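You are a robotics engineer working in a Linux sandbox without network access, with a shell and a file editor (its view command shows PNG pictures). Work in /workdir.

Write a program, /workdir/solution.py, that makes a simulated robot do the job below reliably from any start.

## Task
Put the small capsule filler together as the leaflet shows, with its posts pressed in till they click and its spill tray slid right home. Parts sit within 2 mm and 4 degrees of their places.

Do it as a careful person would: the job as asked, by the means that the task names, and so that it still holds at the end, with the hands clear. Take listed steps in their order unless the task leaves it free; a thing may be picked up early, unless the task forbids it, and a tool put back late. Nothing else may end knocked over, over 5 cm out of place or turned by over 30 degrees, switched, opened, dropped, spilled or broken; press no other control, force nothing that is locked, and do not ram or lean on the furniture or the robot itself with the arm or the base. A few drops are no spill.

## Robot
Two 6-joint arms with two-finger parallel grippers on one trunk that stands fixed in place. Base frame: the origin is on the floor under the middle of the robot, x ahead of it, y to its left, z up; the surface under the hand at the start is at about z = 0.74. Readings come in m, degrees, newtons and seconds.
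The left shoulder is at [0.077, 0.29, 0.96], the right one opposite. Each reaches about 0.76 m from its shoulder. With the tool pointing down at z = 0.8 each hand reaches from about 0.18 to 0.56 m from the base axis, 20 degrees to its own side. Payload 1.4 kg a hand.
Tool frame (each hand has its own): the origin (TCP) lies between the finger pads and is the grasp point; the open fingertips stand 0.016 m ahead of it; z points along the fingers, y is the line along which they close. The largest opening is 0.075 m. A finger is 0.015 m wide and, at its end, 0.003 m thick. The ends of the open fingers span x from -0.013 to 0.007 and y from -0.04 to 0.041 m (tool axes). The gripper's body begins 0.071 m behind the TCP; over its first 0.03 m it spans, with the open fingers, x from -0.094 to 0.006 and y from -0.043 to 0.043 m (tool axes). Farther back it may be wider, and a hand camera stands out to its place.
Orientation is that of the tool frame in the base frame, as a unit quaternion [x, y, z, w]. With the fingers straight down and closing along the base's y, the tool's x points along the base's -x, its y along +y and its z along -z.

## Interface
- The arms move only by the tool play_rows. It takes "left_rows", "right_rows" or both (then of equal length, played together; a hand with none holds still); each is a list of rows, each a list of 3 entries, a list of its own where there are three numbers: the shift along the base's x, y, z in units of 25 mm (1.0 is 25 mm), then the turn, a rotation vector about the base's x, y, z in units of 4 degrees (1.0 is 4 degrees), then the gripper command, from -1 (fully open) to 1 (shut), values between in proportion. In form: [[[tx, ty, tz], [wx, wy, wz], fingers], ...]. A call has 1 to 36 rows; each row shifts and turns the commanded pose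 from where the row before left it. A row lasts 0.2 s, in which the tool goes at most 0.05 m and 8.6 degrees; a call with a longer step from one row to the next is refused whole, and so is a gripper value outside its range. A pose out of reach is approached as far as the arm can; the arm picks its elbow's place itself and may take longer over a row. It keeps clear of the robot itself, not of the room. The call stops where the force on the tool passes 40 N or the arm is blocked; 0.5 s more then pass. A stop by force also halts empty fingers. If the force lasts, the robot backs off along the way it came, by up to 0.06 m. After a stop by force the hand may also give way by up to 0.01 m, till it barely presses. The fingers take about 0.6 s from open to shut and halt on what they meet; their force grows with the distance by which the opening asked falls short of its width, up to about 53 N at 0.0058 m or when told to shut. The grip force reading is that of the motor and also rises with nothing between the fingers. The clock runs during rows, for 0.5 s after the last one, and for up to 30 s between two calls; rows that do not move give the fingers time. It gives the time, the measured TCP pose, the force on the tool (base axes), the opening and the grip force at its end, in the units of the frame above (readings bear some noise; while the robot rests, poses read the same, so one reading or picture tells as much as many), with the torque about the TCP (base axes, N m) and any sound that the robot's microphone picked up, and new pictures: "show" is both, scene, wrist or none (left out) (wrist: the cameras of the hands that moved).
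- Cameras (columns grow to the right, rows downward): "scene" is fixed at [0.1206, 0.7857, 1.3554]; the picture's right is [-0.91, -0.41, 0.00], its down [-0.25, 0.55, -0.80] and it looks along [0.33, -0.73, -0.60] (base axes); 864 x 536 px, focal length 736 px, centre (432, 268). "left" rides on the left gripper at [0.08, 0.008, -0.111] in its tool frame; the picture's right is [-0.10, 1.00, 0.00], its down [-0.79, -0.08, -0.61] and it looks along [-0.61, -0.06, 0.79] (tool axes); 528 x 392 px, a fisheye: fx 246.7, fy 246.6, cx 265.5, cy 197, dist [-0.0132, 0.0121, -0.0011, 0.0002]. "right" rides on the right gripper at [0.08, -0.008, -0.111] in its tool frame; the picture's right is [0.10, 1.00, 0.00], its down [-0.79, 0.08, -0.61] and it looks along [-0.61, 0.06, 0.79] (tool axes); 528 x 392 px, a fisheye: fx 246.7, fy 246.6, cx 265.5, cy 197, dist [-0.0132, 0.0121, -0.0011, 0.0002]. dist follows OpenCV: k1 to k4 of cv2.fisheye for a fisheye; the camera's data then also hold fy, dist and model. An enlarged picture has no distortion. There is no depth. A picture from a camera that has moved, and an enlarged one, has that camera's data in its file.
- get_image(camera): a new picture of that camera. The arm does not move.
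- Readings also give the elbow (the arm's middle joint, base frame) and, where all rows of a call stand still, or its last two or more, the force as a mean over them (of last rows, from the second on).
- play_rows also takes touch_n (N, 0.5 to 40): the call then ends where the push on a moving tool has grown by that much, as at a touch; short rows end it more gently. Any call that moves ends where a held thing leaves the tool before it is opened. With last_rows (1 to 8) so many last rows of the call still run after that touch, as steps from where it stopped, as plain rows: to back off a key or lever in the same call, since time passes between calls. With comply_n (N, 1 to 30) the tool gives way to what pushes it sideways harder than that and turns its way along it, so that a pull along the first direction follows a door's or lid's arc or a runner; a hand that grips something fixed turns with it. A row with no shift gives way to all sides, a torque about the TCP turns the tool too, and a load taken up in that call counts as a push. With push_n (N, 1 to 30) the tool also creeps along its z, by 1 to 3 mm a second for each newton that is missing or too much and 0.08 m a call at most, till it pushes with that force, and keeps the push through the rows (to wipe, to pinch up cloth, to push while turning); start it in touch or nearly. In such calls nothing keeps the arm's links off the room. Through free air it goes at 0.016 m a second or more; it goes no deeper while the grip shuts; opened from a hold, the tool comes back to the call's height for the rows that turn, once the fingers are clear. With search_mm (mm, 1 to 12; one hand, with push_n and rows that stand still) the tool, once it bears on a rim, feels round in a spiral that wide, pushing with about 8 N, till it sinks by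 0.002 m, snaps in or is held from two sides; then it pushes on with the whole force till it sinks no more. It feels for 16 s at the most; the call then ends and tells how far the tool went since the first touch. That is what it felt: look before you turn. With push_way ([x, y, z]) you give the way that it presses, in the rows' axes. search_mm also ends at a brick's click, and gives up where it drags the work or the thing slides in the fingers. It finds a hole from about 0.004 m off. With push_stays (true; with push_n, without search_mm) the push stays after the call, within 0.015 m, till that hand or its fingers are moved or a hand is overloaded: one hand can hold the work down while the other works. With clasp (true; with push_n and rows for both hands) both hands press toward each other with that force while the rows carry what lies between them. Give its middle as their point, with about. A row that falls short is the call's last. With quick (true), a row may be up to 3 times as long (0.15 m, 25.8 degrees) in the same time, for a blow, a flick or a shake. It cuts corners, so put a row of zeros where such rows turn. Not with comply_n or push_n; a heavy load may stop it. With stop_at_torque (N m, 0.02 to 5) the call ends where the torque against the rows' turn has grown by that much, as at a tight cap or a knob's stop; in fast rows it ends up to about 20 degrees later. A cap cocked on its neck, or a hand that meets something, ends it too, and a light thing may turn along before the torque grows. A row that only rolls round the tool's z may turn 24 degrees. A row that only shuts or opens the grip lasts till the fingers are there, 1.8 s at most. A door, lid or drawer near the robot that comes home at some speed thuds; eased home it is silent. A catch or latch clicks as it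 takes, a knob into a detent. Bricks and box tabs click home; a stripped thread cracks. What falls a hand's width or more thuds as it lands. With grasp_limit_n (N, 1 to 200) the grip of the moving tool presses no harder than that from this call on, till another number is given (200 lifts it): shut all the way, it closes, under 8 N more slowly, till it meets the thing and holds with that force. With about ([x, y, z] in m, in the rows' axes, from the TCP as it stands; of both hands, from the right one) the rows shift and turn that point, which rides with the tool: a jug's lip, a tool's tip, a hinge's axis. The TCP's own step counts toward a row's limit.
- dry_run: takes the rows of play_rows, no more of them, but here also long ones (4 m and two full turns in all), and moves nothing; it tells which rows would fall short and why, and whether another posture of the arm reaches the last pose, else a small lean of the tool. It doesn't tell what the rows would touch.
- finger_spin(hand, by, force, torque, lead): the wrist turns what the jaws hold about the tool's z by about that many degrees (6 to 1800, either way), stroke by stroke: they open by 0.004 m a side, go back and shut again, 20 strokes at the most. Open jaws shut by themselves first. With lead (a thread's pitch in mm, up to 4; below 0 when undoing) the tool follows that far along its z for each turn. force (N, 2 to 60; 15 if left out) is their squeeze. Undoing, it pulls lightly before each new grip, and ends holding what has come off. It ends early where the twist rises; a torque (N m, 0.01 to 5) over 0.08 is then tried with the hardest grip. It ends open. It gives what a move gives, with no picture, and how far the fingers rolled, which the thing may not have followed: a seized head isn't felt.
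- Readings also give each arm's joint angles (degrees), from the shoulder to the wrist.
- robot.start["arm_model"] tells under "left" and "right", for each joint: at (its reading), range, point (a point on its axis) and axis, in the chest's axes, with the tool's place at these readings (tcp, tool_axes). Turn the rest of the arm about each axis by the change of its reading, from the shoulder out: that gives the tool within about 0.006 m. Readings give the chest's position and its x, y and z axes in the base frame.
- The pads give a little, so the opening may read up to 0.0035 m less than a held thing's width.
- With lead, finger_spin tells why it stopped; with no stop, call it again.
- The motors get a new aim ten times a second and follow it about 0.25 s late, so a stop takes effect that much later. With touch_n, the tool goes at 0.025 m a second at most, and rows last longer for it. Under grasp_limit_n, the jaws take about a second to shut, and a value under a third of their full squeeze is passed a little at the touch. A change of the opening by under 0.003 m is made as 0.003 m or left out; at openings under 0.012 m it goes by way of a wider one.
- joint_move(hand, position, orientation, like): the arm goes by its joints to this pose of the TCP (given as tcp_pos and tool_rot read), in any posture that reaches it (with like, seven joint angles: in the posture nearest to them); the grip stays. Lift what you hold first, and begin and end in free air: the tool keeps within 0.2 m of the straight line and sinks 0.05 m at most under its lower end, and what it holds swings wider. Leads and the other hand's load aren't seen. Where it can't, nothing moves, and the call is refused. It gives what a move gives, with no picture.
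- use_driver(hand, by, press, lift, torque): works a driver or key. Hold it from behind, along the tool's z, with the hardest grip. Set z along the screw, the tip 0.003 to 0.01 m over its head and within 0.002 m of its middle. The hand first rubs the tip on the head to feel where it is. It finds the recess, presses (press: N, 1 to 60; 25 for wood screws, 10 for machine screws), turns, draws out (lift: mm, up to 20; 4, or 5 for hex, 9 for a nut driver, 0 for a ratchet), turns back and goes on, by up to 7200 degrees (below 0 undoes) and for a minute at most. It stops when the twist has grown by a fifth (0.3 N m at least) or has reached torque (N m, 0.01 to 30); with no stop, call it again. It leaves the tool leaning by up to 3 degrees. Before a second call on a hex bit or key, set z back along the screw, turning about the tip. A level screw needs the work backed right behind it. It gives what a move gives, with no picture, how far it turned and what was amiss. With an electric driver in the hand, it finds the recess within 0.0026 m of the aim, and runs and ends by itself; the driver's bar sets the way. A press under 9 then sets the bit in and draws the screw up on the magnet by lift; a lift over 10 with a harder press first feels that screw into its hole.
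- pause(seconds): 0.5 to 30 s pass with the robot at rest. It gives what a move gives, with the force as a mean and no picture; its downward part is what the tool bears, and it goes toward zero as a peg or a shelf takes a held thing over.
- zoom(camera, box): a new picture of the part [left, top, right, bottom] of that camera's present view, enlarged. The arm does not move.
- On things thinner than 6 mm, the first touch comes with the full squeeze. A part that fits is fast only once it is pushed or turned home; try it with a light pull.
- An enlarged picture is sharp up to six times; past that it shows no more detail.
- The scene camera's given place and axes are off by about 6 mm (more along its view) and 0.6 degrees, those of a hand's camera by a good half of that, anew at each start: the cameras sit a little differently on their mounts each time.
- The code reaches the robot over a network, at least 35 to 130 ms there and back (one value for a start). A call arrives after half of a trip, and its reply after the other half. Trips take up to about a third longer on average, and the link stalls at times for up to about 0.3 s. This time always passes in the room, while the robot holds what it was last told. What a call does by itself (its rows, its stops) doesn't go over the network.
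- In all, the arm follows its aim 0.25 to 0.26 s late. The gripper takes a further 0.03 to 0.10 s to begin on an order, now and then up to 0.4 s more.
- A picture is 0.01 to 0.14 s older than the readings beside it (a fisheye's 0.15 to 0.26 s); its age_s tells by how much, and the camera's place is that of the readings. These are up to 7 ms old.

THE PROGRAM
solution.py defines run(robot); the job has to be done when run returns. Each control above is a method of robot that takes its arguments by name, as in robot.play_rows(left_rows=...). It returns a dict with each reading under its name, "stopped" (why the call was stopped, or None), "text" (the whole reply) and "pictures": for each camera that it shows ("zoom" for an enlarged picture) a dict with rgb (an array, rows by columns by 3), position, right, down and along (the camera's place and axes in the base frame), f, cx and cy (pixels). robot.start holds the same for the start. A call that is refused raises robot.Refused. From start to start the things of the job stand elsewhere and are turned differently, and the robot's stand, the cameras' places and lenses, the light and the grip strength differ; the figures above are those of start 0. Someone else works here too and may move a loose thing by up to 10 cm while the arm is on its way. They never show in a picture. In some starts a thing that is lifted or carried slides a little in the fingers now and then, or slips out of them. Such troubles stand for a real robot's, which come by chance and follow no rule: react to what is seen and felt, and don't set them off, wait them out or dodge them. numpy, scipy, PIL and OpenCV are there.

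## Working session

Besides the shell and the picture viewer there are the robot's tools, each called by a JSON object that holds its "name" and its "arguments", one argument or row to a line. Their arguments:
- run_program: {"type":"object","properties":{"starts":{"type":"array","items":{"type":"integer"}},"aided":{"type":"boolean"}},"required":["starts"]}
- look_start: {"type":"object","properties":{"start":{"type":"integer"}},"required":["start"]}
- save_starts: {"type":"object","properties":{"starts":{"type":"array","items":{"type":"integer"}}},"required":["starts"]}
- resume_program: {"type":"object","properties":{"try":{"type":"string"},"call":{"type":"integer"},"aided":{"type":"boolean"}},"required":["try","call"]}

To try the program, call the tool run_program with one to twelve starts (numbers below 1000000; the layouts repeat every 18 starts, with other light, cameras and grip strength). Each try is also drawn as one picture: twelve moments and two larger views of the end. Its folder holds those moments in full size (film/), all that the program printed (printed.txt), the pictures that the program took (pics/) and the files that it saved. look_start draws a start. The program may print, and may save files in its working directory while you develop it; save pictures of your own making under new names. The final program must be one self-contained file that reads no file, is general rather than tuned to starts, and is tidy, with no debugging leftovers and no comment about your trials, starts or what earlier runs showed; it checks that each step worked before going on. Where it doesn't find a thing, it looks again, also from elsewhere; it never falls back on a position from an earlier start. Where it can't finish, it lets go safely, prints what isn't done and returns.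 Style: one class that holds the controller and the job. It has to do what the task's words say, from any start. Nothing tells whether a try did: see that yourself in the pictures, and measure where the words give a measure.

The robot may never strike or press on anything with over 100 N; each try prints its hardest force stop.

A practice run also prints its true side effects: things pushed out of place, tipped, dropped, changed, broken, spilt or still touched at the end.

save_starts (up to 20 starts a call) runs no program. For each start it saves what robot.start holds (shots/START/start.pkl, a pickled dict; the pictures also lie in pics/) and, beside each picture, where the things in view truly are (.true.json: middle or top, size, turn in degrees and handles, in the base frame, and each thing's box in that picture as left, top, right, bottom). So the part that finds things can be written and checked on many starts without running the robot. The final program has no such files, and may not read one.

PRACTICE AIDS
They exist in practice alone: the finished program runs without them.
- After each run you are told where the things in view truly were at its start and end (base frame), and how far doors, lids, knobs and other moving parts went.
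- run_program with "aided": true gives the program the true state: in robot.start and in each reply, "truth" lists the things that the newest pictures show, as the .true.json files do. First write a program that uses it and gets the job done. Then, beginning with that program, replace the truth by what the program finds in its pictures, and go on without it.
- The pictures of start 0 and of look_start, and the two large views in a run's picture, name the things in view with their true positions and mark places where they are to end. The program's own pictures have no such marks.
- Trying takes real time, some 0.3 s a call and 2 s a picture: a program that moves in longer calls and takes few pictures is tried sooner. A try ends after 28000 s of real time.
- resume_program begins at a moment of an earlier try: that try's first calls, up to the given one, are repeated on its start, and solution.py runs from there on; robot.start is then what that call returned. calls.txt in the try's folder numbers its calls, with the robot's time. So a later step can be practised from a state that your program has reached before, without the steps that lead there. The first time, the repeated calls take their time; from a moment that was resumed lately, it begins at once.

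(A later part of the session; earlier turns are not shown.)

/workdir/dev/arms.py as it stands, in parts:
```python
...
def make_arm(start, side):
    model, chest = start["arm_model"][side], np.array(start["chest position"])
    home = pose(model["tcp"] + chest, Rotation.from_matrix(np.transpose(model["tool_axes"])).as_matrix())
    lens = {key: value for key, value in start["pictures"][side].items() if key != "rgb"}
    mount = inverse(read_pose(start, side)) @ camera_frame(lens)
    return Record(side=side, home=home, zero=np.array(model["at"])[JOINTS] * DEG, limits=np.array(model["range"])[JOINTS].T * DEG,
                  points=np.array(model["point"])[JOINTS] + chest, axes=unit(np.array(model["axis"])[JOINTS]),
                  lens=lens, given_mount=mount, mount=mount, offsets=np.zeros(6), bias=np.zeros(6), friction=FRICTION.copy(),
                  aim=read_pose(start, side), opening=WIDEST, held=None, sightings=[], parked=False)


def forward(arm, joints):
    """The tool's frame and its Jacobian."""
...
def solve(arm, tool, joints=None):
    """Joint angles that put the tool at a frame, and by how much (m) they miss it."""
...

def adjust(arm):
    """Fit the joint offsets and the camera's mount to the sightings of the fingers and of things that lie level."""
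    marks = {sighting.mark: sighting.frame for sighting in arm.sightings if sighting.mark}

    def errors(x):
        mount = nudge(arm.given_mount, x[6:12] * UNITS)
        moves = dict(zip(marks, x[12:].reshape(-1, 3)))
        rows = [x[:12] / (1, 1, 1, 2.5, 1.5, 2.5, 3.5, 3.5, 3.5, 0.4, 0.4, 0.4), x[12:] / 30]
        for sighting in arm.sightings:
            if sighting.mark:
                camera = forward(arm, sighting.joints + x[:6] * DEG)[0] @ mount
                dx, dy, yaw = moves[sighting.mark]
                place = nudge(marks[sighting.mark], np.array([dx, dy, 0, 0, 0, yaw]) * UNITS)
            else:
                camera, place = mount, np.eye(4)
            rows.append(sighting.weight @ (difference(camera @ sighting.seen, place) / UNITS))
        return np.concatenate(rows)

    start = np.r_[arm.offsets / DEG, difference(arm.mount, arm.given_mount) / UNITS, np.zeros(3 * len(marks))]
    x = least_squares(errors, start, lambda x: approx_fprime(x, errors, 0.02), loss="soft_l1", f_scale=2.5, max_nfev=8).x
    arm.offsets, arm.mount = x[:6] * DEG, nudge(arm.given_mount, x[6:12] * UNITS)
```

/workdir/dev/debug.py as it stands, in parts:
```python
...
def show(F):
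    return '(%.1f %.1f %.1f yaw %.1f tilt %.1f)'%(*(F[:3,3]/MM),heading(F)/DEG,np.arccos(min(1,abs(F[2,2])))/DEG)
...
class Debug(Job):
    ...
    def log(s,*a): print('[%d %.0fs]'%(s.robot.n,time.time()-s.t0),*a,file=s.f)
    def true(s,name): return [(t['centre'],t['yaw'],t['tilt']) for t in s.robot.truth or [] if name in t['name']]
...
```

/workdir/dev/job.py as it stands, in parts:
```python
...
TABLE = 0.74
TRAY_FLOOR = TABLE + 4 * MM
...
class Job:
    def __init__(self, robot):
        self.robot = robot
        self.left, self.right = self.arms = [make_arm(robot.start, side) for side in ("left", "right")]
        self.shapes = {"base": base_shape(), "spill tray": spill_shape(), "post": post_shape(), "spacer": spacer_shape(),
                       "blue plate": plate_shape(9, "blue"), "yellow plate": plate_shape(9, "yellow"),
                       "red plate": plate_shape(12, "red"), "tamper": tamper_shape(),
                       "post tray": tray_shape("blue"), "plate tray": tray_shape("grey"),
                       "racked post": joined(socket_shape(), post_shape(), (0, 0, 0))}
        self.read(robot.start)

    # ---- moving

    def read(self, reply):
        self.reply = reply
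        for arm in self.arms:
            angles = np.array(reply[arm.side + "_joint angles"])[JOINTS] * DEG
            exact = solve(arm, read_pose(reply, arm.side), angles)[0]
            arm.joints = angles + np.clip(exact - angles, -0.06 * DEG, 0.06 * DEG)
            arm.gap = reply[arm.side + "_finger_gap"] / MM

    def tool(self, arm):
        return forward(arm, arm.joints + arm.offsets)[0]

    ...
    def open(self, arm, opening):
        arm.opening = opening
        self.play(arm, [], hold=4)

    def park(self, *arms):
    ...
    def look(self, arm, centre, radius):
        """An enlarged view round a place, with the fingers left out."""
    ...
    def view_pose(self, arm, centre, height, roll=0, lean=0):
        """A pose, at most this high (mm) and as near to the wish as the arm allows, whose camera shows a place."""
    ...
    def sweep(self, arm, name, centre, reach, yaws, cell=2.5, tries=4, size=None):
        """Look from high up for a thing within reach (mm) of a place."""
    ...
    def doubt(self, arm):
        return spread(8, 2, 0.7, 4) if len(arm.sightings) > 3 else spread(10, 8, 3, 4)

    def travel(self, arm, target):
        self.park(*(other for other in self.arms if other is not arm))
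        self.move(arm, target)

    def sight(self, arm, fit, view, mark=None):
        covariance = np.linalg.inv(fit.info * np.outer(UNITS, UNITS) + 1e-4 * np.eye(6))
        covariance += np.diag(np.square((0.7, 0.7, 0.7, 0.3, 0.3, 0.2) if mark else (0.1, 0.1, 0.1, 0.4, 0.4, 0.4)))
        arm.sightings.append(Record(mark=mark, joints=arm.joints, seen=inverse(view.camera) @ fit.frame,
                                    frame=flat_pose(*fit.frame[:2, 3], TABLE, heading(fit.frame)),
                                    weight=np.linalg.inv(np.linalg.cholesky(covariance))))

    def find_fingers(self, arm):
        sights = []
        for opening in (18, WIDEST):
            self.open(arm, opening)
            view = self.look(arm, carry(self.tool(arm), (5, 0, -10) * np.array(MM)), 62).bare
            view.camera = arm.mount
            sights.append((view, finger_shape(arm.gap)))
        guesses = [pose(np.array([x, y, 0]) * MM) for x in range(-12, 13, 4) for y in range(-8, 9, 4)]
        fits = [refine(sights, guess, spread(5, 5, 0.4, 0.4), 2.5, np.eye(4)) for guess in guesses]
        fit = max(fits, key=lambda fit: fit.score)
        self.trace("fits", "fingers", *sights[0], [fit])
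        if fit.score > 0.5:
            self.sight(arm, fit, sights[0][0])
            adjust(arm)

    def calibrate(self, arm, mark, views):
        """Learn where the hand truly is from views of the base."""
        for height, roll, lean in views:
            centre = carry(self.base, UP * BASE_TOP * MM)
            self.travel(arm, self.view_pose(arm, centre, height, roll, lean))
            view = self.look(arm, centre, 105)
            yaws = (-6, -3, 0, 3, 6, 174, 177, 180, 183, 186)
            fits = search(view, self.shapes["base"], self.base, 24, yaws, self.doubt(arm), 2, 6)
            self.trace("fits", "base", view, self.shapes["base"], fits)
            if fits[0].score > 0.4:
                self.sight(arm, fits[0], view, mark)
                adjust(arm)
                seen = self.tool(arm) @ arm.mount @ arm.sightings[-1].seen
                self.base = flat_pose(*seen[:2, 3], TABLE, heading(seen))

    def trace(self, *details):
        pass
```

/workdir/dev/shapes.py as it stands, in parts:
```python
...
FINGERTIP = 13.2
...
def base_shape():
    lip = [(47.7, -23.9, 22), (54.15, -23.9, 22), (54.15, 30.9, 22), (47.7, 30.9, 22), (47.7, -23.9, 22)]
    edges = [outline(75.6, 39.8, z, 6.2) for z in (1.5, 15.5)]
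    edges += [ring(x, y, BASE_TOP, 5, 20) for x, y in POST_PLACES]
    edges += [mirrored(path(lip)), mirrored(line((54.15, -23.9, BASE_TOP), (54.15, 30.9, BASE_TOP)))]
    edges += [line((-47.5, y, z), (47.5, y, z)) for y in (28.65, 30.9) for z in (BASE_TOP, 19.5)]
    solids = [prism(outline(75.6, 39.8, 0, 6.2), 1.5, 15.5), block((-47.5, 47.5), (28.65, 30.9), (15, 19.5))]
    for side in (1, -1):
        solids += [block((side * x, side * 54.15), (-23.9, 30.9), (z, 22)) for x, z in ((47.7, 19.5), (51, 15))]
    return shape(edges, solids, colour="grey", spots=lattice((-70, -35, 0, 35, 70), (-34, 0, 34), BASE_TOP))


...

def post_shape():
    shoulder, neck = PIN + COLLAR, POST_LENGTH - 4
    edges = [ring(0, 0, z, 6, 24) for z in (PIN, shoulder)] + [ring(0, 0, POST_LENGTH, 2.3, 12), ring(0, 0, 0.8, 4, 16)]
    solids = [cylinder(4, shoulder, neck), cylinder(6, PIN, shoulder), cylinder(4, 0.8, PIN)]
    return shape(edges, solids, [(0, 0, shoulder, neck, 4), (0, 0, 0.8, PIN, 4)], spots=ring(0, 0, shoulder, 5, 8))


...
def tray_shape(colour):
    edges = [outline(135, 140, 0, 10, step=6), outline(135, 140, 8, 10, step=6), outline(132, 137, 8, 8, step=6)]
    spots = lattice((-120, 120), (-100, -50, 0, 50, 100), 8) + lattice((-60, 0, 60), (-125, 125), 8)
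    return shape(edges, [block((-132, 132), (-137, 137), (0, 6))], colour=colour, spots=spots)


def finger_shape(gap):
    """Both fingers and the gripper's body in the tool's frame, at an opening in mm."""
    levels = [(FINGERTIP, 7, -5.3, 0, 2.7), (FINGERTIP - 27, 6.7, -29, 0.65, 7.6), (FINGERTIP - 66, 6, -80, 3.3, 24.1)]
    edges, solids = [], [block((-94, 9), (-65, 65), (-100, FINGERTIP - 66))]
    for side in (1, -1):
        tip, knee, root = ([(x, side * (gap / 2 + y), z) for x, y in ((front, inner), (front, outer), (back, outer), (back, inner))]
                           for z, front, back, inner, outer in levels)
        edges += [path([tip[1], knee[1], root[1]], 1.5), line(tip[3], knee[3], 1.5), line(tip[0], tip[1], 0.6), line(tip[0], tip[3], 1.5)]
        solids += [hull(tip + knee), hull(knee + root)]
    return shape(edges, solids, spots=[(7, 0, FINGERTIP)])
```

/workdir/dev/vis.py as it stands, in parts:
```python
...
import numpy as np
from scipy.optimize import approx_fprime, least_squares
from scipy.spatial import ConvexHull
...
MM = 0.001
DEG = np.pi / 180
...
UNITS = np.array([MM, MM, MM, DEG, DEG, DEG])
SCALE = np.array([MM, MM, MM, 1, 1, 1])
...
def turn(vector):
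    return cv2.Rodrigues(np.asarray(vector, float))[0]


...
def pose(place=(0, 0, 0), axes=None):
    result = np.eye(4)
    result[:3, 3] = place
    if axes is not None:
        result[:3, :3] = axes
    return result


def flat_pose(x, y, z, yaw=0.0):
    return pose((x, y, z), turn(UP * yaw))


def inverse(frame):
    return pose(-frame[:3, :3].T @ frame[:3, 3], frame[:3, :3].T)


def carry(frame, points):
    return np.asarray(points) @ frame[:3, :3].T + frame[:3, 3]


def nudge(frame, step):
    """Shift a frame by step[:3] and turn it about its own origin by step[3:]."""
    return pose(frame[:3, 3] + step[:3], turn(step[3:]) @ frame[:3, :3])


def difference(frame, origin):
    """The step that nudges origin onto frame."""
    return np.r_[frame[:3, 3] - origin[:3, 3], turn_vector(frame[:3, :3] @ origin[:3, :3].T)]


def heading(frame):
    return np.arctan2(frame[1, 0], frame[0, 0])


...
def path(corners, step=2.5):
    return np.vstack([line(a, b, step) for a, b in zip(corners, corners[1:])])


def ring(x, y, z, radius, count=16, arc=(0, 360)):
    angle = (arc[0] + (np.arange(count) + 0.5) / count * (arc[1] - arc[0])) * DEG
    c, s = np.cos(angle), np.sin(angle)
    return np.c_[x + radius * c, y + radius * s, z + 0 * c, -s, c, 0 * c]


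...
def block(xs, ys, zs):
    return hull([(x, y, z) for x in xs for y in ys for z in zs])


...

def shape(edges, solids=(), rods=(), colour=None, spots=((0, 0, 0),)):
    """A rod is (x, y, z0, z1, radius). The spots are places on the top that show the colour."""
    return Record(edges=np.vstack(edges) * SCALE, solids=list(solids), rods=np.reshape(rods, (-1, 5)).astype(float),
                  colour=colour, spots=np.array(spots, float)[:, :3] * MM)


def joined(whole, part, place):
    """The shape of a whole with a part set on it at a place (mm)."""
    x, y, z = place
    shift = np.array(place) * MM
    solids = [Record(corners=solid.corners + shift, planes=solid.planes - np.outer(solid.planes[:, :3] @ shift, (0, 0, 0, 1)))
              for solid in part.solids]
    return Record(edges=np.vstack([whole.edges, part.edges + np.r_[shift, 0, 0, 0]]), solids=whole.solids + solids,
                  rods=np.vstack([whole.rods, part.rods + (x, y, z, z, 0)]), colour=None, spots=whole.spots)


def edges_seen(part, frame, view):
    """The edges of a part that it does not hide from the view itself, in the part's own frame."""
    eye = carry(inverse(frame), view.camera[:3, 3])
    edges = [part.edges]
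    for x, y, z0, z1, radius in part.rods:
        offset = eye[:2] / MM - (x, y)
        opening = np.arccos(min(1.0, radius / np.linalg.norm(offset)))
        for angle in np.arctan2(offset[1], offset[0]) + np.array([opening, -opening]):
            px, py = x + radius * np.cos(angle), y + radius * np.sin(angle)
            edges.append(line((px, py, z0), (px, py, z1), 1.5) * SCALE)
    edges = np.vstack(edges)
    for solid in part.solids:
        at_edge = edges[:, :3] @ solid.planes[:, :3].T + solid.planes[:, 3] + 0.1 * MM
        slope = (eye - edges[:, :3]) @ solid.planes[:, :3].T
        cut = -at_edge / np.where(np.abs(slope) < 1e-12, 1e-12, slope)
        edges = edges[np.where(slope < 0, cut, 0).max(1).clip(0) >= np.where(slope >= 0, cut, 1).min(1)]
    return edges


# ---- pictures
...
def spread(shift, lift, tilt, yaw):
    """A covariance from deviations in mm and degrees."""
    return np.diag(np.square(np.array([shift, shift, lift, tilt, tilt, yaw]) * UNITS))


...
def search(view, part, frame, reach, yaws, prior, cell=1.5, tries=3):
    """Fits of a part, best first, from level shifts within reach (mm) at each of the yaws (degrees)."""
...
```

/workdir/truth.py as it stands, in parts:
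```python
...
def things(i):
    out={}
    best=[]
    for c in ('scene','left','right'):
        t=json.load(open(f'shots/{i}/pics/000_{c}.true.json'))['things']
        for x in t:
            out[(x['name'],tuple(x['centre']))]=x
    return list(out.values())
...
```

View /workdir/pics/m.png

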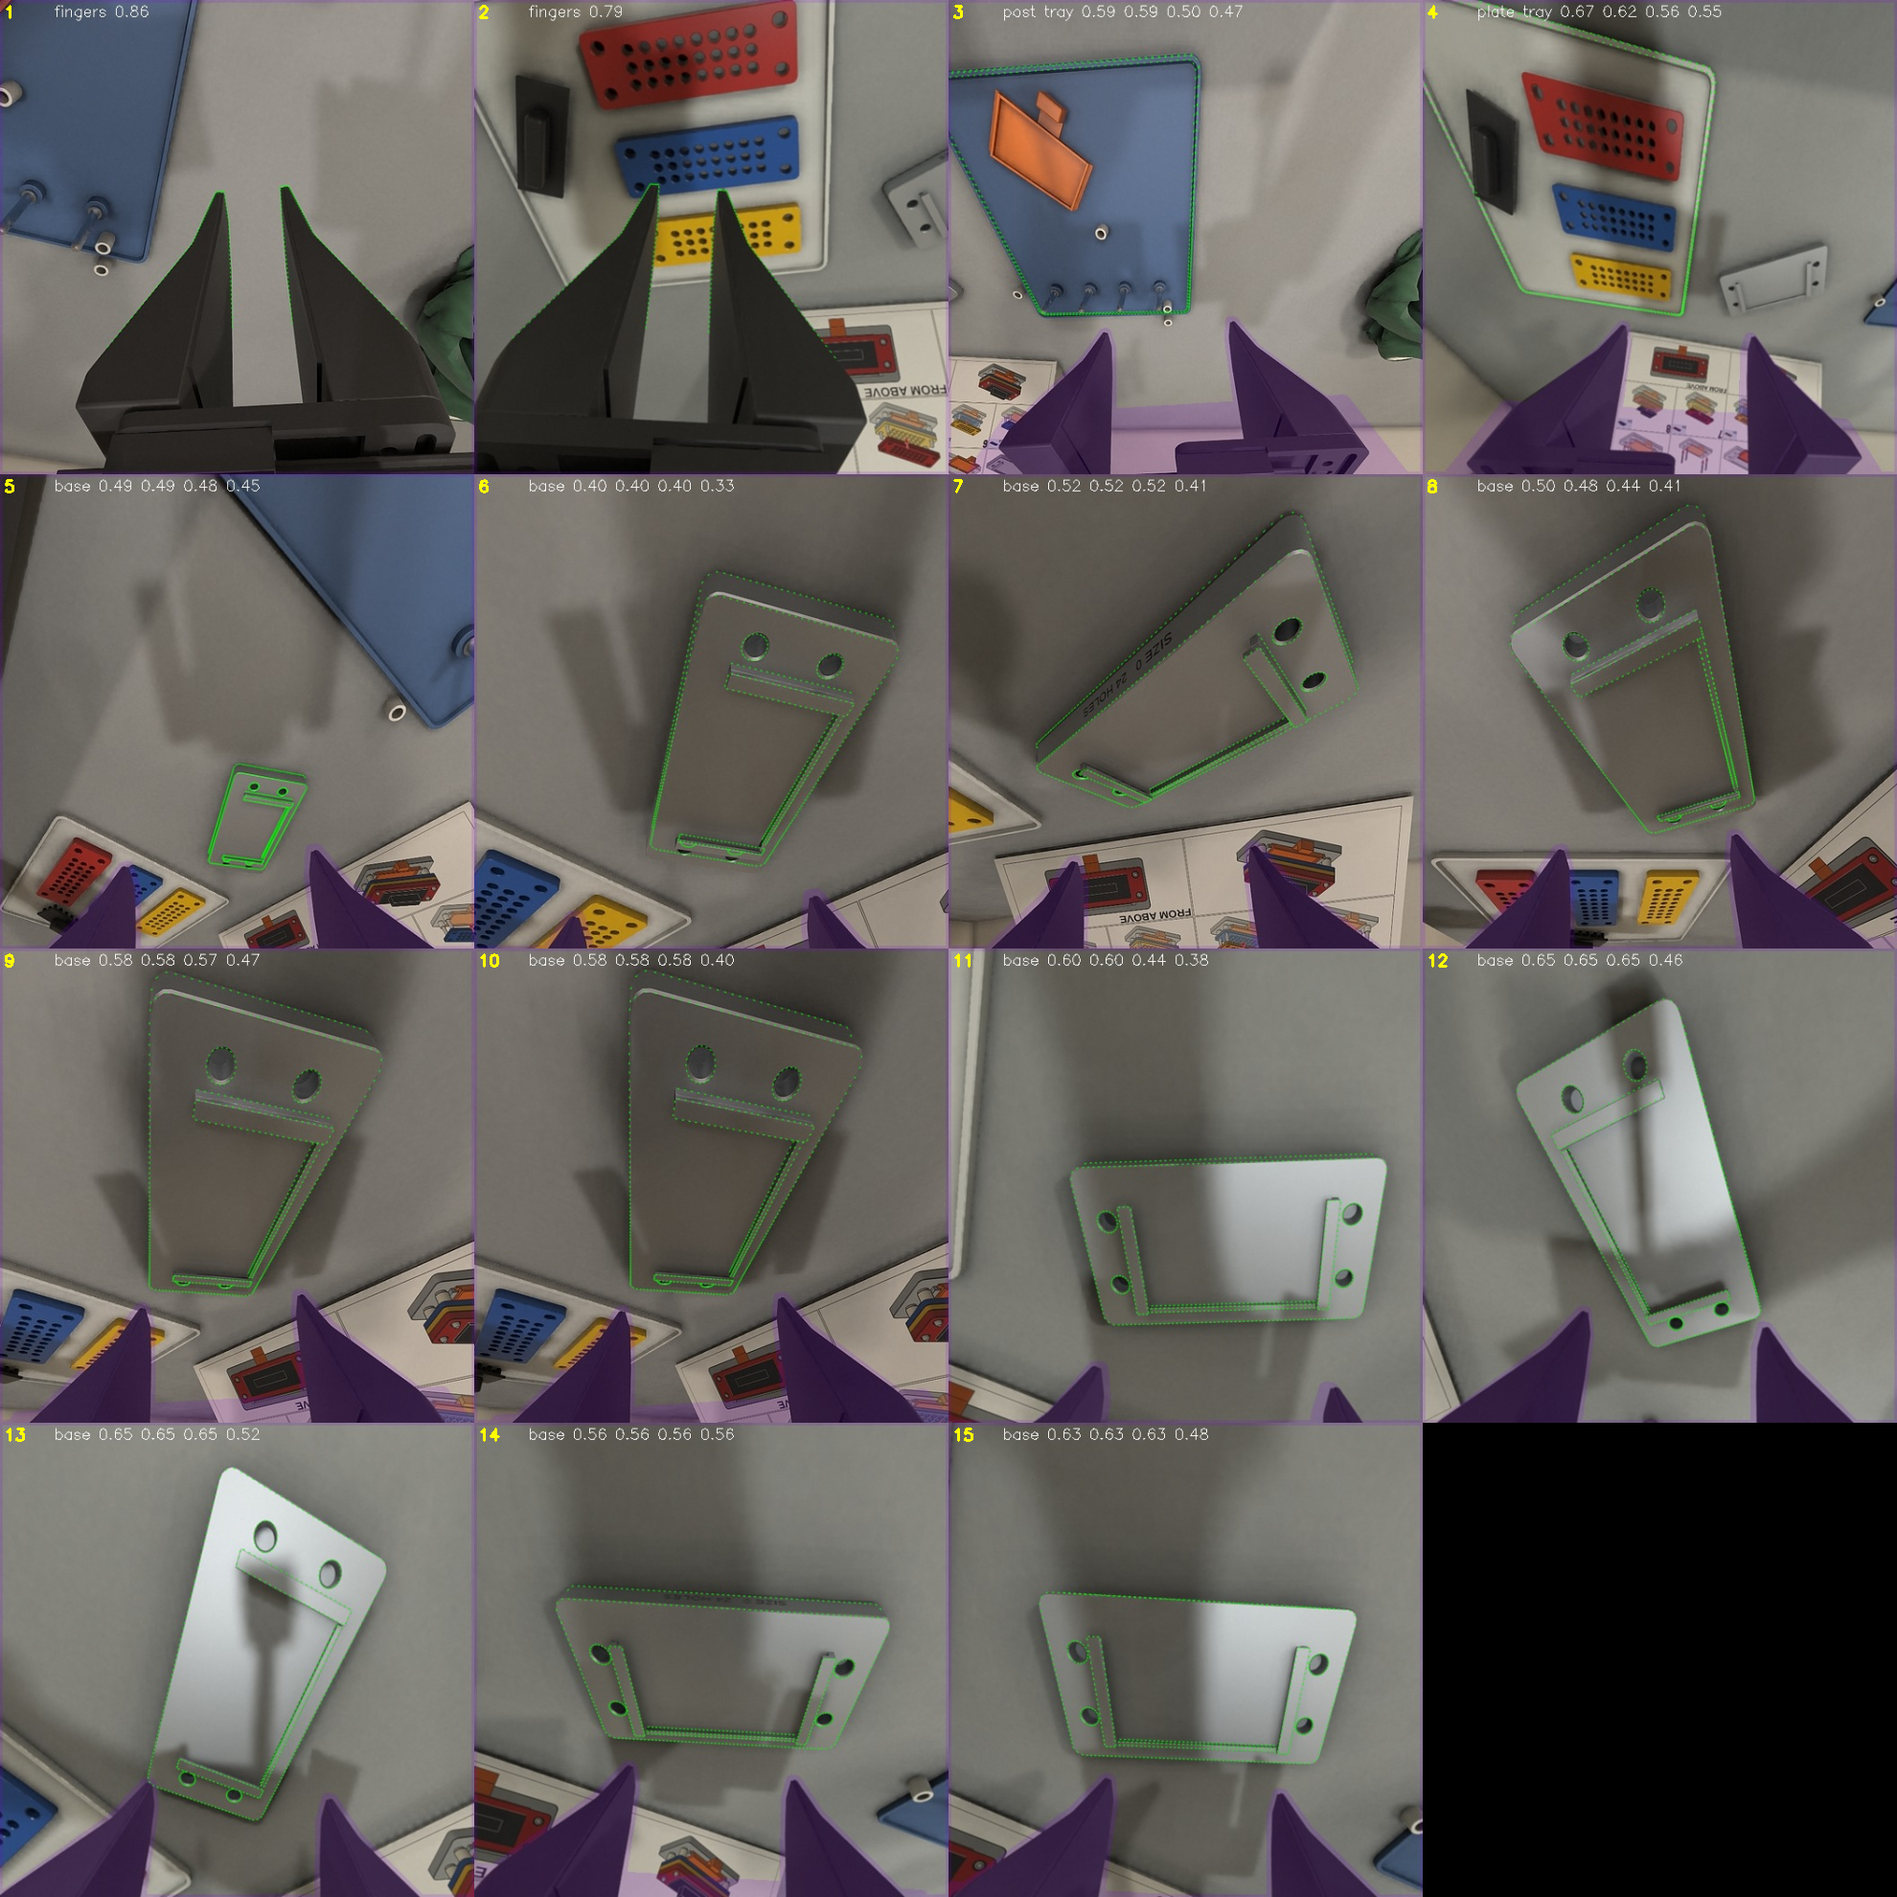

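```bash
cd /workdir; python3 - <<'E'
import re
s=open('dev/vis.py').read()
s=s.replace("from scipy.optimize import approx_fprime, least_squares","from scipy.optimize import approx_fprime")
a=s.index("def shape("); b=s.index("def edges_seen")
s=s[:a]+'''def shape(edges, solids=(), rods=(), colour=None, spots=((0, 0, 0),)):
    """A rod is (x, y, z0, z1, radius). The spots are places on the top that show the colour."""
    edges = np.vstack(edges) * SCALE
    skin = [ring(x, y, z, radius, 8)[:, :3] * MM for x, y, z0, z1, radius in rods for z in np.arange(z1, z0, -5)]
    return Record(edges=edges, solids=list(solids), rods=np.reshape(rods, (-1, 5)).astype(float), colour=colour,
                  spots=np.array(spots, float)[:, :3] * MM, points=np.vstack([edges[::2, :3]] + skin))


def joined(whole, part, place):
    """The shape of a whole with a part set on it at a place (mm)."""
    x, y, z = place
    shift = np.array(place) * MM
    solids = [Record(corners=solid.corners + shift, planes=solid.planes - np.outer(solid.planes[:, :3] @ shift, (0, 0, 0, 1)))
              for solid in part.solids]
    return Record(edges=np.vstack([whole.edges, part.edges + np.r_[shift, 0, 0, 0]]), solids=whole.solids + solids,
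                  rods=np.vstack([whole.rods, part.rods + (x, y, z, z, 0)]), colour=None, spots=whole.spots,
                  points=np.vstack([whole.points, part.points + shift]))


def size_of(part):
    """The middle of a shape and its radius (mm)."""
    middle = (part.points.min(0) + part.points.max(0)) / 2
    return middle, np.linalg.norm(part.points - middle, axis=1).max() / MM


def distance(one, one_frame, other, other_frame):
    """About how far apart (mm) two shapes are; below 0 where they overlap."""
    relative, nearest = inverse(one_frame) @ other_frame, np.inf
    for part, points in ((one, carry(relative, other.points)), (other, carry(inverse(relative), one.points))):
        for solid in part.solids:
            nearest = min(nearest, (solid.planes[:, :3] @ points.T + solid.planes[:, 3:]).max(0).min())
    return nearest / MM


'''+s[b:]
open('dev/vis.py','w').write(s)

s=open('dev/arms.py').read()
a=s.index("def adjust(")
s=s[:a]+'''def adjust(arms, sightings):
    """Fit the joint offsets and the cameras' mounts to sightings of the fingers and of things that lie level."""
    marks = {sighting.mark: sighting.frame for sighting in sightings if sighting.mark}
    columns = {key: np.arange(12) + 12 * k for k, key in enumerate(arm.side for arm in arms)}
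    columns.update({key: np.arange(3) + 24 + 3 * k for k, key in enumerate(marks)})

    def errors(x, sighting):
        camera, place = nudge(sighting.arm.given_mount, x[6:12] * UNITS), np.eye(4)
        if sighting.mark:
            camera = forward(sighting.arm, sighting.joints + x[:6] * DEG)[0] @ camera
            place = nudge(marks[sighting.mark], np.r_[x[12:14], 0, 0, 0, x[14]] * UNITS)
        return sighting.weight @ (difference(camera @ sighting.seen, place) / UNITS)

    prior = np.r_[np.tile((1, 1, 1, 2.5, 2, 2.5, 4, 4, 4, 0.4, 0.4, 0.4), 2), np.full(3 * len(marks), 50.0)] ** -2
    x, terms = np.zeros(len(prior)), []
    for arm in arms:
        x[columns[arm.side]] = np.r_[arm.offsets / DEG, difference(arm.mount, arm.given_mount) / UNITS]
    for sighting in sightings:
        used = np.r_[columns[sighting.arm.side], columns.get(sighting.mark, [])].astype(int)
        terms.append((sighting, used, approx_fprime(x[used], errors, 0.01, sighting)))
    for tolerance in (30, 6, 3, 3, 3):
        normal, gradient = np.diag(prior), prior * x
        for sighting, used, jacobian in terms:
            error = errors(x[used], sighting)
            weight = 1 / (1 + error @ error / tolerance ** 2 / 2)
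            normal[np.ix_(used, used)] += weight * jacobian.T @ jacobian
            gradient[used] += weight * jacobian.T @ error
        x -= np.linalg.solve(normal, gradient)
    for arm in arms:
        found = x[columns[arm.side]]
        arm.offsets, arm.mount = found[:6] * DEG, nudge(arm.given_mount, found[6:] * UNITS)
    return [np.linalg.norm(errors(x[used], sighting)) for sighting, used, _ in terms]
'''
s=s.replace("held=None, sightings=[], parked=False","held=None, parked=False")
open('dev/arms.py','w').write(s)

s=open('dev/shapes.py').read()
s=s.replace("[block((-132, 132), (-137, 137), (0, 6))]","[block((-132, 132), (-137, 137), (0, 4))]")
s=s.replace('''def post_shape():''','''def lying(part, spots):
    """A round part with colour spots along its side, for when it lies with its x up."""
    return Record(**{**vars(part), "spots": np.array(spots, float) * MM})


def post_shape():''')
s=s.replace("[block((-94, 9), (-65, 65), (-100, FINGERTIP - 66))]","[block((-94, 9), (-65, 65), (-100, FINGERTIP - 66)), block((62, 102), (-28, 28), (-145, -92))]")
s+='''

def hand_shape(gap):
    """The fingers, the gripper's body and the camera, for keeping them clear of things."""
    hand = finger_shape(gap)
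    hand.solids.append(block((62, 102), (-28, 28), (-145, -92)))
    hand.points = np.vstack([hand.points] + [solid.corners for solid in hand.solids])
    return hand
'''
s=s.replace(", block((62, 102), (-28, 28), (-145, -92))]\n    for side","]\n    for side")
open('dev/shapes.py','w').write(s)
E
cat runs/013_start6/printed.txt | head -40; head -5 runs/013_start6/calls.txt; python3 -c "
import json;print(json.dumps(json.load(open('shots/9/pics/000_scene.true.json')))[:2500])"
```

```text
1 1.8 s play_rows
2 4.1 s play_rows
3 5.9 s play_rows
4 6.0 s zoom
5 7.9 s play_rows
{"time_s": 0.0, "things": [{"name": "filler base", "centre": [0.463, -0.085, 0.751], "size": [0.152, 0.08, 0.022], "yaw": -53.0, "tilt": 0, "foot_top_z": [0.74, 0.762], "box": [390, 310, 450, 342]}, {"name": "spill tray", "centre": [0.336, 0.168, 0.753], "size": [0.1, 0.082, 0.018], "yaw": -83.0, "tilt": 0, "foot_top_z": [0.744, 0.762], "box": [395, 364, 459, 394]}, {"name": "spacer", "centre": [0.318, 0.279, 0.753], "size": [0.014, 0.014, 0.018], "yaw": 10.0, "tilt": 0, "foot_top_z": [0.744, 0.762], "box": [407, 396, 418, 412]}, {"name": "spacer", "centre": [0.352, 0.086, 0.753], "size": [0.014, 0.014, 0.018], "yaw": 81.0, "tilt": 0, "foot_top_z": [0.744, 0.762], "box": [436, 351, 445, 365]}, {"name": "spacer", "centre": [0.435, 0.19, 0.753], "size": [0.014, 0.014, 0.018], "yaw": -110.0, "tilt": 0, "foot_top_z": [0.744, 0.762], "box": [360, 364, 370, 378]}, {"name": "spacer", "centre": [0.56, 0.205, 0.746], "size": [0.014, 0.014, 0.018], "yaw": -82.0, "tilt": 90, "foot_top_z": [0.737, 0.756], "box": [282, 362, 297, 372]}, {"name": "narrow body plate", "centre": [0.389, -0.337, 0.748], "size": [0.146, 0.054, 0.009], "yaw": -91.0, "tilt": 0, "foot_top_z": [0.744, 0.753], "box": [473, 288, 517, 310]}, {"name":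 "narrow middle plate", "centre": [0.471, -0.339, 0.748], "size": [0.146, 0.054, 0.009], "yaw": -91.0, "tilt": 0, "foot_top_z": [0.744, 0.753], "box": [437, 285, 482, 306]}, {"name": "narrow capping plate", "centre": [0.307, -0.336, 0.75], "size": [0.146, 0.054, 0.012], "yaw": -91.0, "tilt": 0, "foot_top_z": [0.744, 0.756], "box": [511, 291, 553, 314]}, {"name": "narrow tamper", "centre": [0.465, -0.458, 0.761], "size": [0.098, 0.038, 0.034], "yaw": -162.0, "tilt": 0, "foot_top_z": [0.744, 0.778], "box": [459, 271, 501, 287]}, {"name": "guide post", "centre": [0.473, 0.269, 0.777], "size": [0.012, 0.012, 0.067], "yaw": -83.0, "tilt": 0, "foot_top_z": [0.744, 0.811], "box": [312, 346, 321, 386]}, {"name": "guide post", "centre": [0.48, 0.213, 0.777], "size": [0.012, 0.012, 0.067], "yaw": -83.0, "tilt": 0, "foot_top_z": [0.744, 0.811], "box": [328, 335, 336, 373]}, {"name": "guide post", "centre": [0.486, 0.158, 0.777], "size": [0.012, 0.012, 0.067], "yaw": -83.0, "tilt": 0, "foot_top_z": [0.744, 0.811], "box": [341, 325, 349, 361]}, {"name": "guide post", "centre": [0.493, 0.102, 0.777], "size": [0.012, 0.012, 0.067], "yaw": -83.0, "tilt": 0, "foot_top_z": [0.744, 0.811], "box": [354, 316, 361, 350]}, {"name": "plate tray", "centre": [0.389, -0.373, 0.74
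```

```bash
cd /workdir; python3 - <<'E'
s=open('dev/job.py').read()
s=s.replace('''        self.read(robot.start)

''','''        self.shapes["lying spacer"] = lying(self.shapes["spacer"], [(7, 0, z) for z in (3, 7, 11, 15)])
        self.things, self.sightings = [], []
        self.read(robot.start)

''',1)
s=s.replace("len(arm.sightings) > 3","sum(sighting.arm is arm for sighting in self.sightings) > 3")
a=s.index("    def sight("); b=s.index("    def find_fingers")
s=s[:a]+'''    def sight(self, arm, fit, view, mark=None, height=TABLE):
        """Learn from a fit of the fingers, or of a marked thing that lies level, where the hand truly is."""
        covariance = np.linalg.inv(fit.info * np.outer(UNITS, UNITS) + 1e-4 * np.eye(6))
        covariance += np.diag(np.square((0.7, 0.7, 0.7, 0.3, 0.3, 0.2) if mark else (0.1, 0.1, 0.1, 0.4, 0.4, 0.4)))
        seen = inverse(view.camera) @ fit.frame
        self.sightings.append(Record(arm=arm, mark=mark, joints=arm.joints, seen=seen,
                                     frame=flat_pose(*fit.frame[:2, 3], height, heading(fit.frame)),
                                     weight=np.linalg.inv(np.linalg.cholesky(covariance))))
        errors = adjust(self.arms, self.sightings)
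        self.trace("adjusted", np.array(errors), arm.offsets / DEG, difference(arm.mount, arm.given_mount) / UNITS)
        return self.tool(arm) @ arm.mount @ seen

'''+s[b:]
s=s.replace('''            self.sight(arm, fit, sights[0][0])
            adjust(arm)
''','''            self.sight(arm, fit, sights[0][0])
''')
s=s.replace('''            if fits[0].score > 0.4:
                self.sight(arm, fits[0], view, mark)
                adjust(arm)
                seen = self.tool(arm) @ arm.mount @ arm.sightings[-1].seen
''','''            if fits[0].score > 0.36:
                seen = self.sight(arm, fits[0], view, mark)
''')
open('dev/job.py','w').write(s)
E
cat > solution.py <<'E'
import sys; sys.path.insert(0,'/workdir/dev')
from debug import *
def run(robot):
    s=Debug(robot); s.keep=1
    s.park(*s.arms)
    for a in s.arms: s.find_fingers(a)
    tr=[]
    for a,n in zip(s.arms,('post tray','plate tray')):
        f=s.sweep(a,n,np.array([0.41,a.points[0,1]*0.93,TABLE]),150,range(-45,135,3),4)[0]; tr.append(f.frame[:3,3]); s.log(s.true(n))
    c=(tr[0]+tr[1])/2;c[2]=TABLE
    f=s.sweep(s.left,'base',c,120,range(0,360,3),2.5,6)[0]; s.base=flat_pose(*f.frame[:2,3],TABLE,heading(f.frame)); s.log(s.true('base'))
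    for a in s.arms[::-1]:
        s.calibrate(a,1,[(130,0,0),(80,70,0),(80,-70,0),(70,0,20),(70,0,0)]); s.log('cal',show(s.base))
    a=s.left
    f=s.sweep(a,'post tray',np.r_[tr[0][:2],TABLE],40,range(-45,135,2),3)[0]; T=f.frame
    c=np.r_[T[:2,3],TRAY_FLOOR]
    s.sweep(a,'spill tray',c,150,range(0,360,5),2.5); s.log(s.true('spill'))
    for dx,dy in ((-90,-100),(90,-100),(90,100),(-90,100)):
        p=c+np.array([dx,dy,0])*MM
        s.travel(a,s.view_pose(a,p,180)); v=s.look(a,p,150)
        t=time.time()
        s.trace('fits','spacer',v,s.shapes['spacer'],search(v,s.shapes['spacer'],pose(p),130,[0],spread(5,2,1,1),1.0,6)); s.log(time.time()-t)
        t=time.time()
        s.trace('fits','lying spacer',v,s.shapes['lying spacer'],search(v,s.shapes['lying spacer'],pose(p+UP*0.005,turn((0,-np.pi/2,0))),130,range(0,180,15),spread(5,2,1,8),1.0,5)); s.log(time.time()-t)
        t=time.time()
        s.trace('fits','racked post',v,s.shapes['racked post'],search(v,s.shapes['racked post'],pose(p),130,[0],spread(5,2,1,1),1.0,6)); s.log(time.time()-t)
    s.log(s.true('spacer')); s.log(s.true('guide'))
    for x in (-84,-28,28,84):
        y=85*np.sign(T[0,1]); p=carry(T,np.array([x,y,4])*MM); p[2]=TRAY_FLOOR
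        s.travel(a,s.view_pose(a,p+UP*0.03,55,0,12)); v=s.look(a,p+UP*0.03,45)
        s.trace('fits','racked post',v,s.shapes['racked post'],search(v,s.shapes['racked post'],pose(p),20,[0],spread(5,2,1,1),0.7,4))
    a=s.right; c=np.r_[tr[1][:2],TRAY_FLOOR]
    for n in ('blue plate','yellow plate','red plate','tamper'):
        s.sweep(a,n,c,170,range(0,180,4),2.5); s.log(s.true({'b':'body','y':'middle','r':'capping','t':'tamper'}[n[0]]))
E
```

```text
(no output)
```

{"name": "run_program", "arguments": {
  "starts": [3,6,9,17],
  "aided": true
}}

```text
start 3: the program ran to its end; ended at 133 s after 69 calls; force stops 0; side effects: none; picture: runs/014_start3/film.png
truly, at the start (base frame, m): filler base middle [0.451, 0.101, 0.751], turned -52.0 degrees; spill tray middle [0.294, 0.444, 0.753], turned 111.0 degrees; spacer middle [0.286, 0.274, 0.753], turned 97.0 degrees; spacer middle [0.411, 0.507, 0.753], turned -163.0 degrees; spacer middle [0.323, 0.332, 0.753], turned -151.0 degrees; spacer middle [0.445, 0.275, 0.753], turned -111.0 degrees; narrow body plate middle [0.389, -0.136, 0.748], turned -85.0 degrees; narrow middle plate middle [0.47, -0.129, 0.748], turned -85.0 degrees; narrow capping plate middle [0.307, -0.143, 0.75], turned -85.0 degrees; narrow tamper middle [0.392, -0.314, 0.759], turned -175.0 degrees; guide post middle [0.451, 0.475, 0.777], turned -87.0 degrees; guide post middle [0.454, 0.419, 0.777], turned -87.0 degrees; guide post middle [0.456, 0.363, 0.777], turned -87.0 degrees; guide post middle [0.458, 0.307, 0.777], turned -87.0 degrees; plate tray middle [0.392, -0.172, 0.744], turned -85.0 degrees; post tray middle [0.37, 0.387, 0.747], turned -87.0 degrees
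truly, at the end (base frame, m): filler base middle [0.451, 0.101, 0.751], turned -52.0 degrees; spill tray middle [0.294, 0.444, 0.753], turned 111.0 degrees; spacer middle [0.286, 0.274, 0.753], turned 97.0 degrees; spacer middle [0.411, 0.507, 0.753], turned -163.0 degrees; spacer middle [0.323, 0.332, 0.753], turned -151.0 degrees; spacer middle [0.445, 0.275, 0.753], turned -111.0 degrees; narrow body plate middle [0.389, -0.136, 0.748], turned -85.0 degrees; narrow middle plate middle [0.47, -0.129, 0.748], turned -85.0 degrees; narrow capping plate middle [0.307, -0.143, 0.75], turned -85.0 degrees; narrow tamper middle [0.392, -0.314, 0.759], turned -175.0 degrees; guide post middle [0.451, 0.475, 0.777], turned -87.0 degrees; guide post middle [0.454, 0.419, 0.777], turned -87.0 degrees; guide post middle [0.456, 0.363, 0.777], turned -87.0 degrees; guide post middle [0.458, 0.307, 0.777], turned -87.0 degrees; post tray middle [0.37, 0.387, 0.747], turned -87.0 degrees; plate tray middle [0.392, -0.172, 0.744], turned -85.0 degrees

start 6: the program ran to its end; ended at 125 s after 69 calls; force stops 0; side effects: none; picture: runs/014_start6/film.png
truly, at the start (base frame, m): filler base middle [0.439, -0.152, 0.751], turned -65.0 degrees; spill tray middle [0.275, 0.143, 0.753], turned -128.0 degrees; spacer middle [0.479, 0.27, 0.753], turned 177.0 degrees; spacer middle [0.36, 0.187, 0.753], turned 163.0 degrees; spacer middle [0.446, 0.03, 0.749], turned 179.0 degrees; spacer middle [0.51, 0.27, 0.749], turned 144.0 degrees; narrow body plate middle [0.375, -0.378, 0.748], turned -94.0 degrees; narrow middle plate middle [0.457, -0.384, 0.748], turned -94.0 degrees; narrow capping plate middle [0.293, -0.373, 0.75], turned -94.0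 degrees; narrow tamper middle [0.33, -0.503, 0.761], turned -27.0 degrees; guide post middle [0.445, 0.259, 0.777], turned -90.0 degrees; guide post middle [0.445, 0.203, 0.777], turned -90.0 degrees; guide post middle [0.445, 0.147, 0.777], turned -90.0 degrees; guide post middle [0.445, 0.091, 0.777], turned -90.0 degrees; plate tray middle [0.373, -0.414, 0.744], turned -94.0 degrees; post tray middle [0.36, 0.175, 0.747], turned -90.0 degrees
truly, at the end (base frame, m): filler base middle [0.439, -0.152, 0.751], turned -65.0 degrees; spill tray middle [0.275, 0.143, 0.753], turned -128.0 degrees; spacer middle [0.479, 0.27, 0.753], turned 177.0 degrees; spacer middle [0.36, 0.187, 0.753], turned 163.0 degrees; spacer middle [0.446, 0.03, 0.749], turned 179.0 degrees; spacer middle [0.51, 0.27, 0.749], turned 144.0 degrees; narrow body plate middle [0.375, -0.378, 0.748], turned -94.0 degrees; narrow middle plate middle [0.457, -0.384, 0.748], turned -94.0 degrees; narrow capping plate middle [0.293, -0.373, 0.75], turned -94.0 degrees; narrow tamper middle [0.33, -0.503, 0.761], turned -27.0 degrees; guide post middle [0.445, 0.259, 0.777], turned -90.0 degrees; guide post middle [0.445, 0.203, 0.777], turned -90.0 degrees; guide post middle [0.445, 0.147, 0.777], turned -90.0 degrees; guide post middle [0.445, 0.091, 0.777], turned -90.0 degrees; plate tray middle [0.373, -0.414, 0.744], turned -94.0 degrees; post tray middle [0.36, 0.175, 0.747], turned -90.0 degrees

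start 9: the program ran to its end; ended at 130 s after 69 calls; force stops 0; side effects: none; picture: runs/014_start9/film.png
truly, at the start (base frame, m): filler base middle [0.463, -0.085, 0.751], turned -53.0 degrees; spill tray middle [0.336, 0.168, 0.753], turned -83.0 degrees; spacer middle [0.318, 0.279, 0.753], turned 10.0 degrees; spacer middle [0.352, 0.086, 0.753], turned 81.0 degrees; spacer middle [0.435, 0.19, 0.753], turned -110.0 degrees; spacer middle [0.56, 0.205, 0.746], turned -82.0 degrees; narrow body plate middle [0.389, -0.337, 0.748], turned -91.0 degrees; narrow middle plate middle [0.471, -0.339, 0.748], turned -91.0 degrees; narrow capping plate middle [0.307, -0.336, 0.75], turned -91.0 degrees; narrow tamper middle [0.465, -0.458, 0.761], turned -162.0 degrees; guide post middle [0.473, 0.269, 0.777], turned -83.0 degrees; guide post middle [0.48, 0.213, 0.777], turned -83.0 degrees; guide post middle [0.486, 0.158, 0.777], turned -83.0 degrees; guide post middle [0.493, 0.102, 0.777], turned -83.0 degrees; plate tray middle [0.389, -0.373, 0.744], turned -91.0 degrees; post tray middle [0.399, 0.175, 0.747], turned -83.0 degrees
truly, at the end (base frame, m): filler base middle [0.463, -0.085, 0.751], turned -53.0 degrees; spill tray middle [0.336, 0.168, 0.753], turned -83.0 degrees; spacer middle [0.318, 0.279, 0.753], turned 10.0 degrees; spacer middle [0.352, 0.086, 0.753], turned 81.0 degrees; spacer middle [0.435, 0.19, 0.753], turned -110.0 degrees; spacer middle [0.56, 0.205, 0.746], turned -82.0 degrees; narrow body plate middle [0.389, -0.337, 0.748], turned -91.0 degrees; narrow middle plate middle [0.471, -0.339, 0.748], turned -91.0 degrees; narrow capping plate middle [0.307, -0.336, 0.75], turned -91.0 degrees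; narrow tamper middle [0.465, -0.458, 0.761], turned -162.0 degrees; guide post middle [0.473, 0.269, 0.777], turned -83.0 degrees; guide post middle [0.48, 0.213, 0.777], turned -83.0 degrees; guide post middle [0.486, 0.158, 0.777], turned -83.0 degrees; guide post middle [0.493, 0.102, 0.777], turned -83.0 degrees; plate tray middle [0.389, -0.373, 0.744], turned -91.0 degrees; post tray middle [0.399, 0.175, 0.747], turned -83.0 degrees

start 17: the program ran to its end; ended at 122 s after 69 calls; force stops 0; side effects: none; picture: runs/014_start17/film.png
truly, at the start (base frame, m): filler base middle [0.528, 0.025, 0.751], turned 19.0 degrees; spill tray middle [0.367, 0.293, 0.753], turned -62.0 degrees; spacer middle [0.608, 0.192, 0.749], turned 9.0 degrees; spacer middle [0.539, 0.175, 0.746], turned 63.0 degrees; spacer middle [0.453, 0.43, 0.753], turned 16.0 degrees; spacer middle [0.518, 0.484, 0.746], turned -3.0 degrees; narrow body plate middle [0.503, -0.192, 0.748], turned -90.0 degrees; narrow middle plate middle [0.585, -0.192, 0.748], turned -90.0 degrees; narrow capping plate middle [0.421, -0.192, 0.75], turned -90.0 degrees; narrow tamper middle [0.502, -0.316, 0.761], turned 0.0 degrees; guide post middle [0.545, 0.409, 0.777], turned -90.0 degrees; guide post middle [0.545, 0.353, 0.777], turned -90.0 degrees; guide post middle [0.545, 0.297, 0.777], turned -90.0 degrees; guide post middle [0.545, 0.241, 0.777], turned -90.0 degrees; post tray middle [0.46, 0.325, 0.747], turned -90.0 degrees; plate tray middle [0.503, -0.228, 0.744], turned -90.0 degrees
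truly, at the end (base frame, m): filler base middle [0.528, 0.025, 0.751], turned 19.0 degrees; spill tray middle [0.367, 0.293, 0.753], turned -62.0 degrees; spacer middle [0.608, 0.192, 0.749], turned 9.0 degrees; spacer middle [0.539, 0.175, 0.746], turned 63.0 degrees; spacer middle [0.453, 0.43, 0.753], turned 16.0 degrees; spacer middle [0.518, 0.484, 0.746], turned -3.0 degrees; narrow body plate middle [0.503, -0.192, 0.748], turned -90.0 degrees; narrow middle plate middle [0.585, -0.192, 0.748], turned -90.0 degrees; narrow capping plate middle [0.421, -0.192, 0.75], turned -90.0 degrees; narrow tamper middle [0.502, -0.316, 0.761], turned 0.0 degrees; guide post middle [0.545, 0.409, 0.777], turned -90.0 degrees; guide post middle [0.545, 0.353, 0.777], turned -90.0 degrees; guide post middle [0.545, 0.297, 0.777], turned -90.0 degrees; guide post middle [0.545, 0.241, 0.777], turned -90.0 degrees; plate tray middle [0.503, -0.228, 0.744], turned -90.0 degrees; post tray middle [0.46, 0.325, 0.747], turned -90.0 degrees
```

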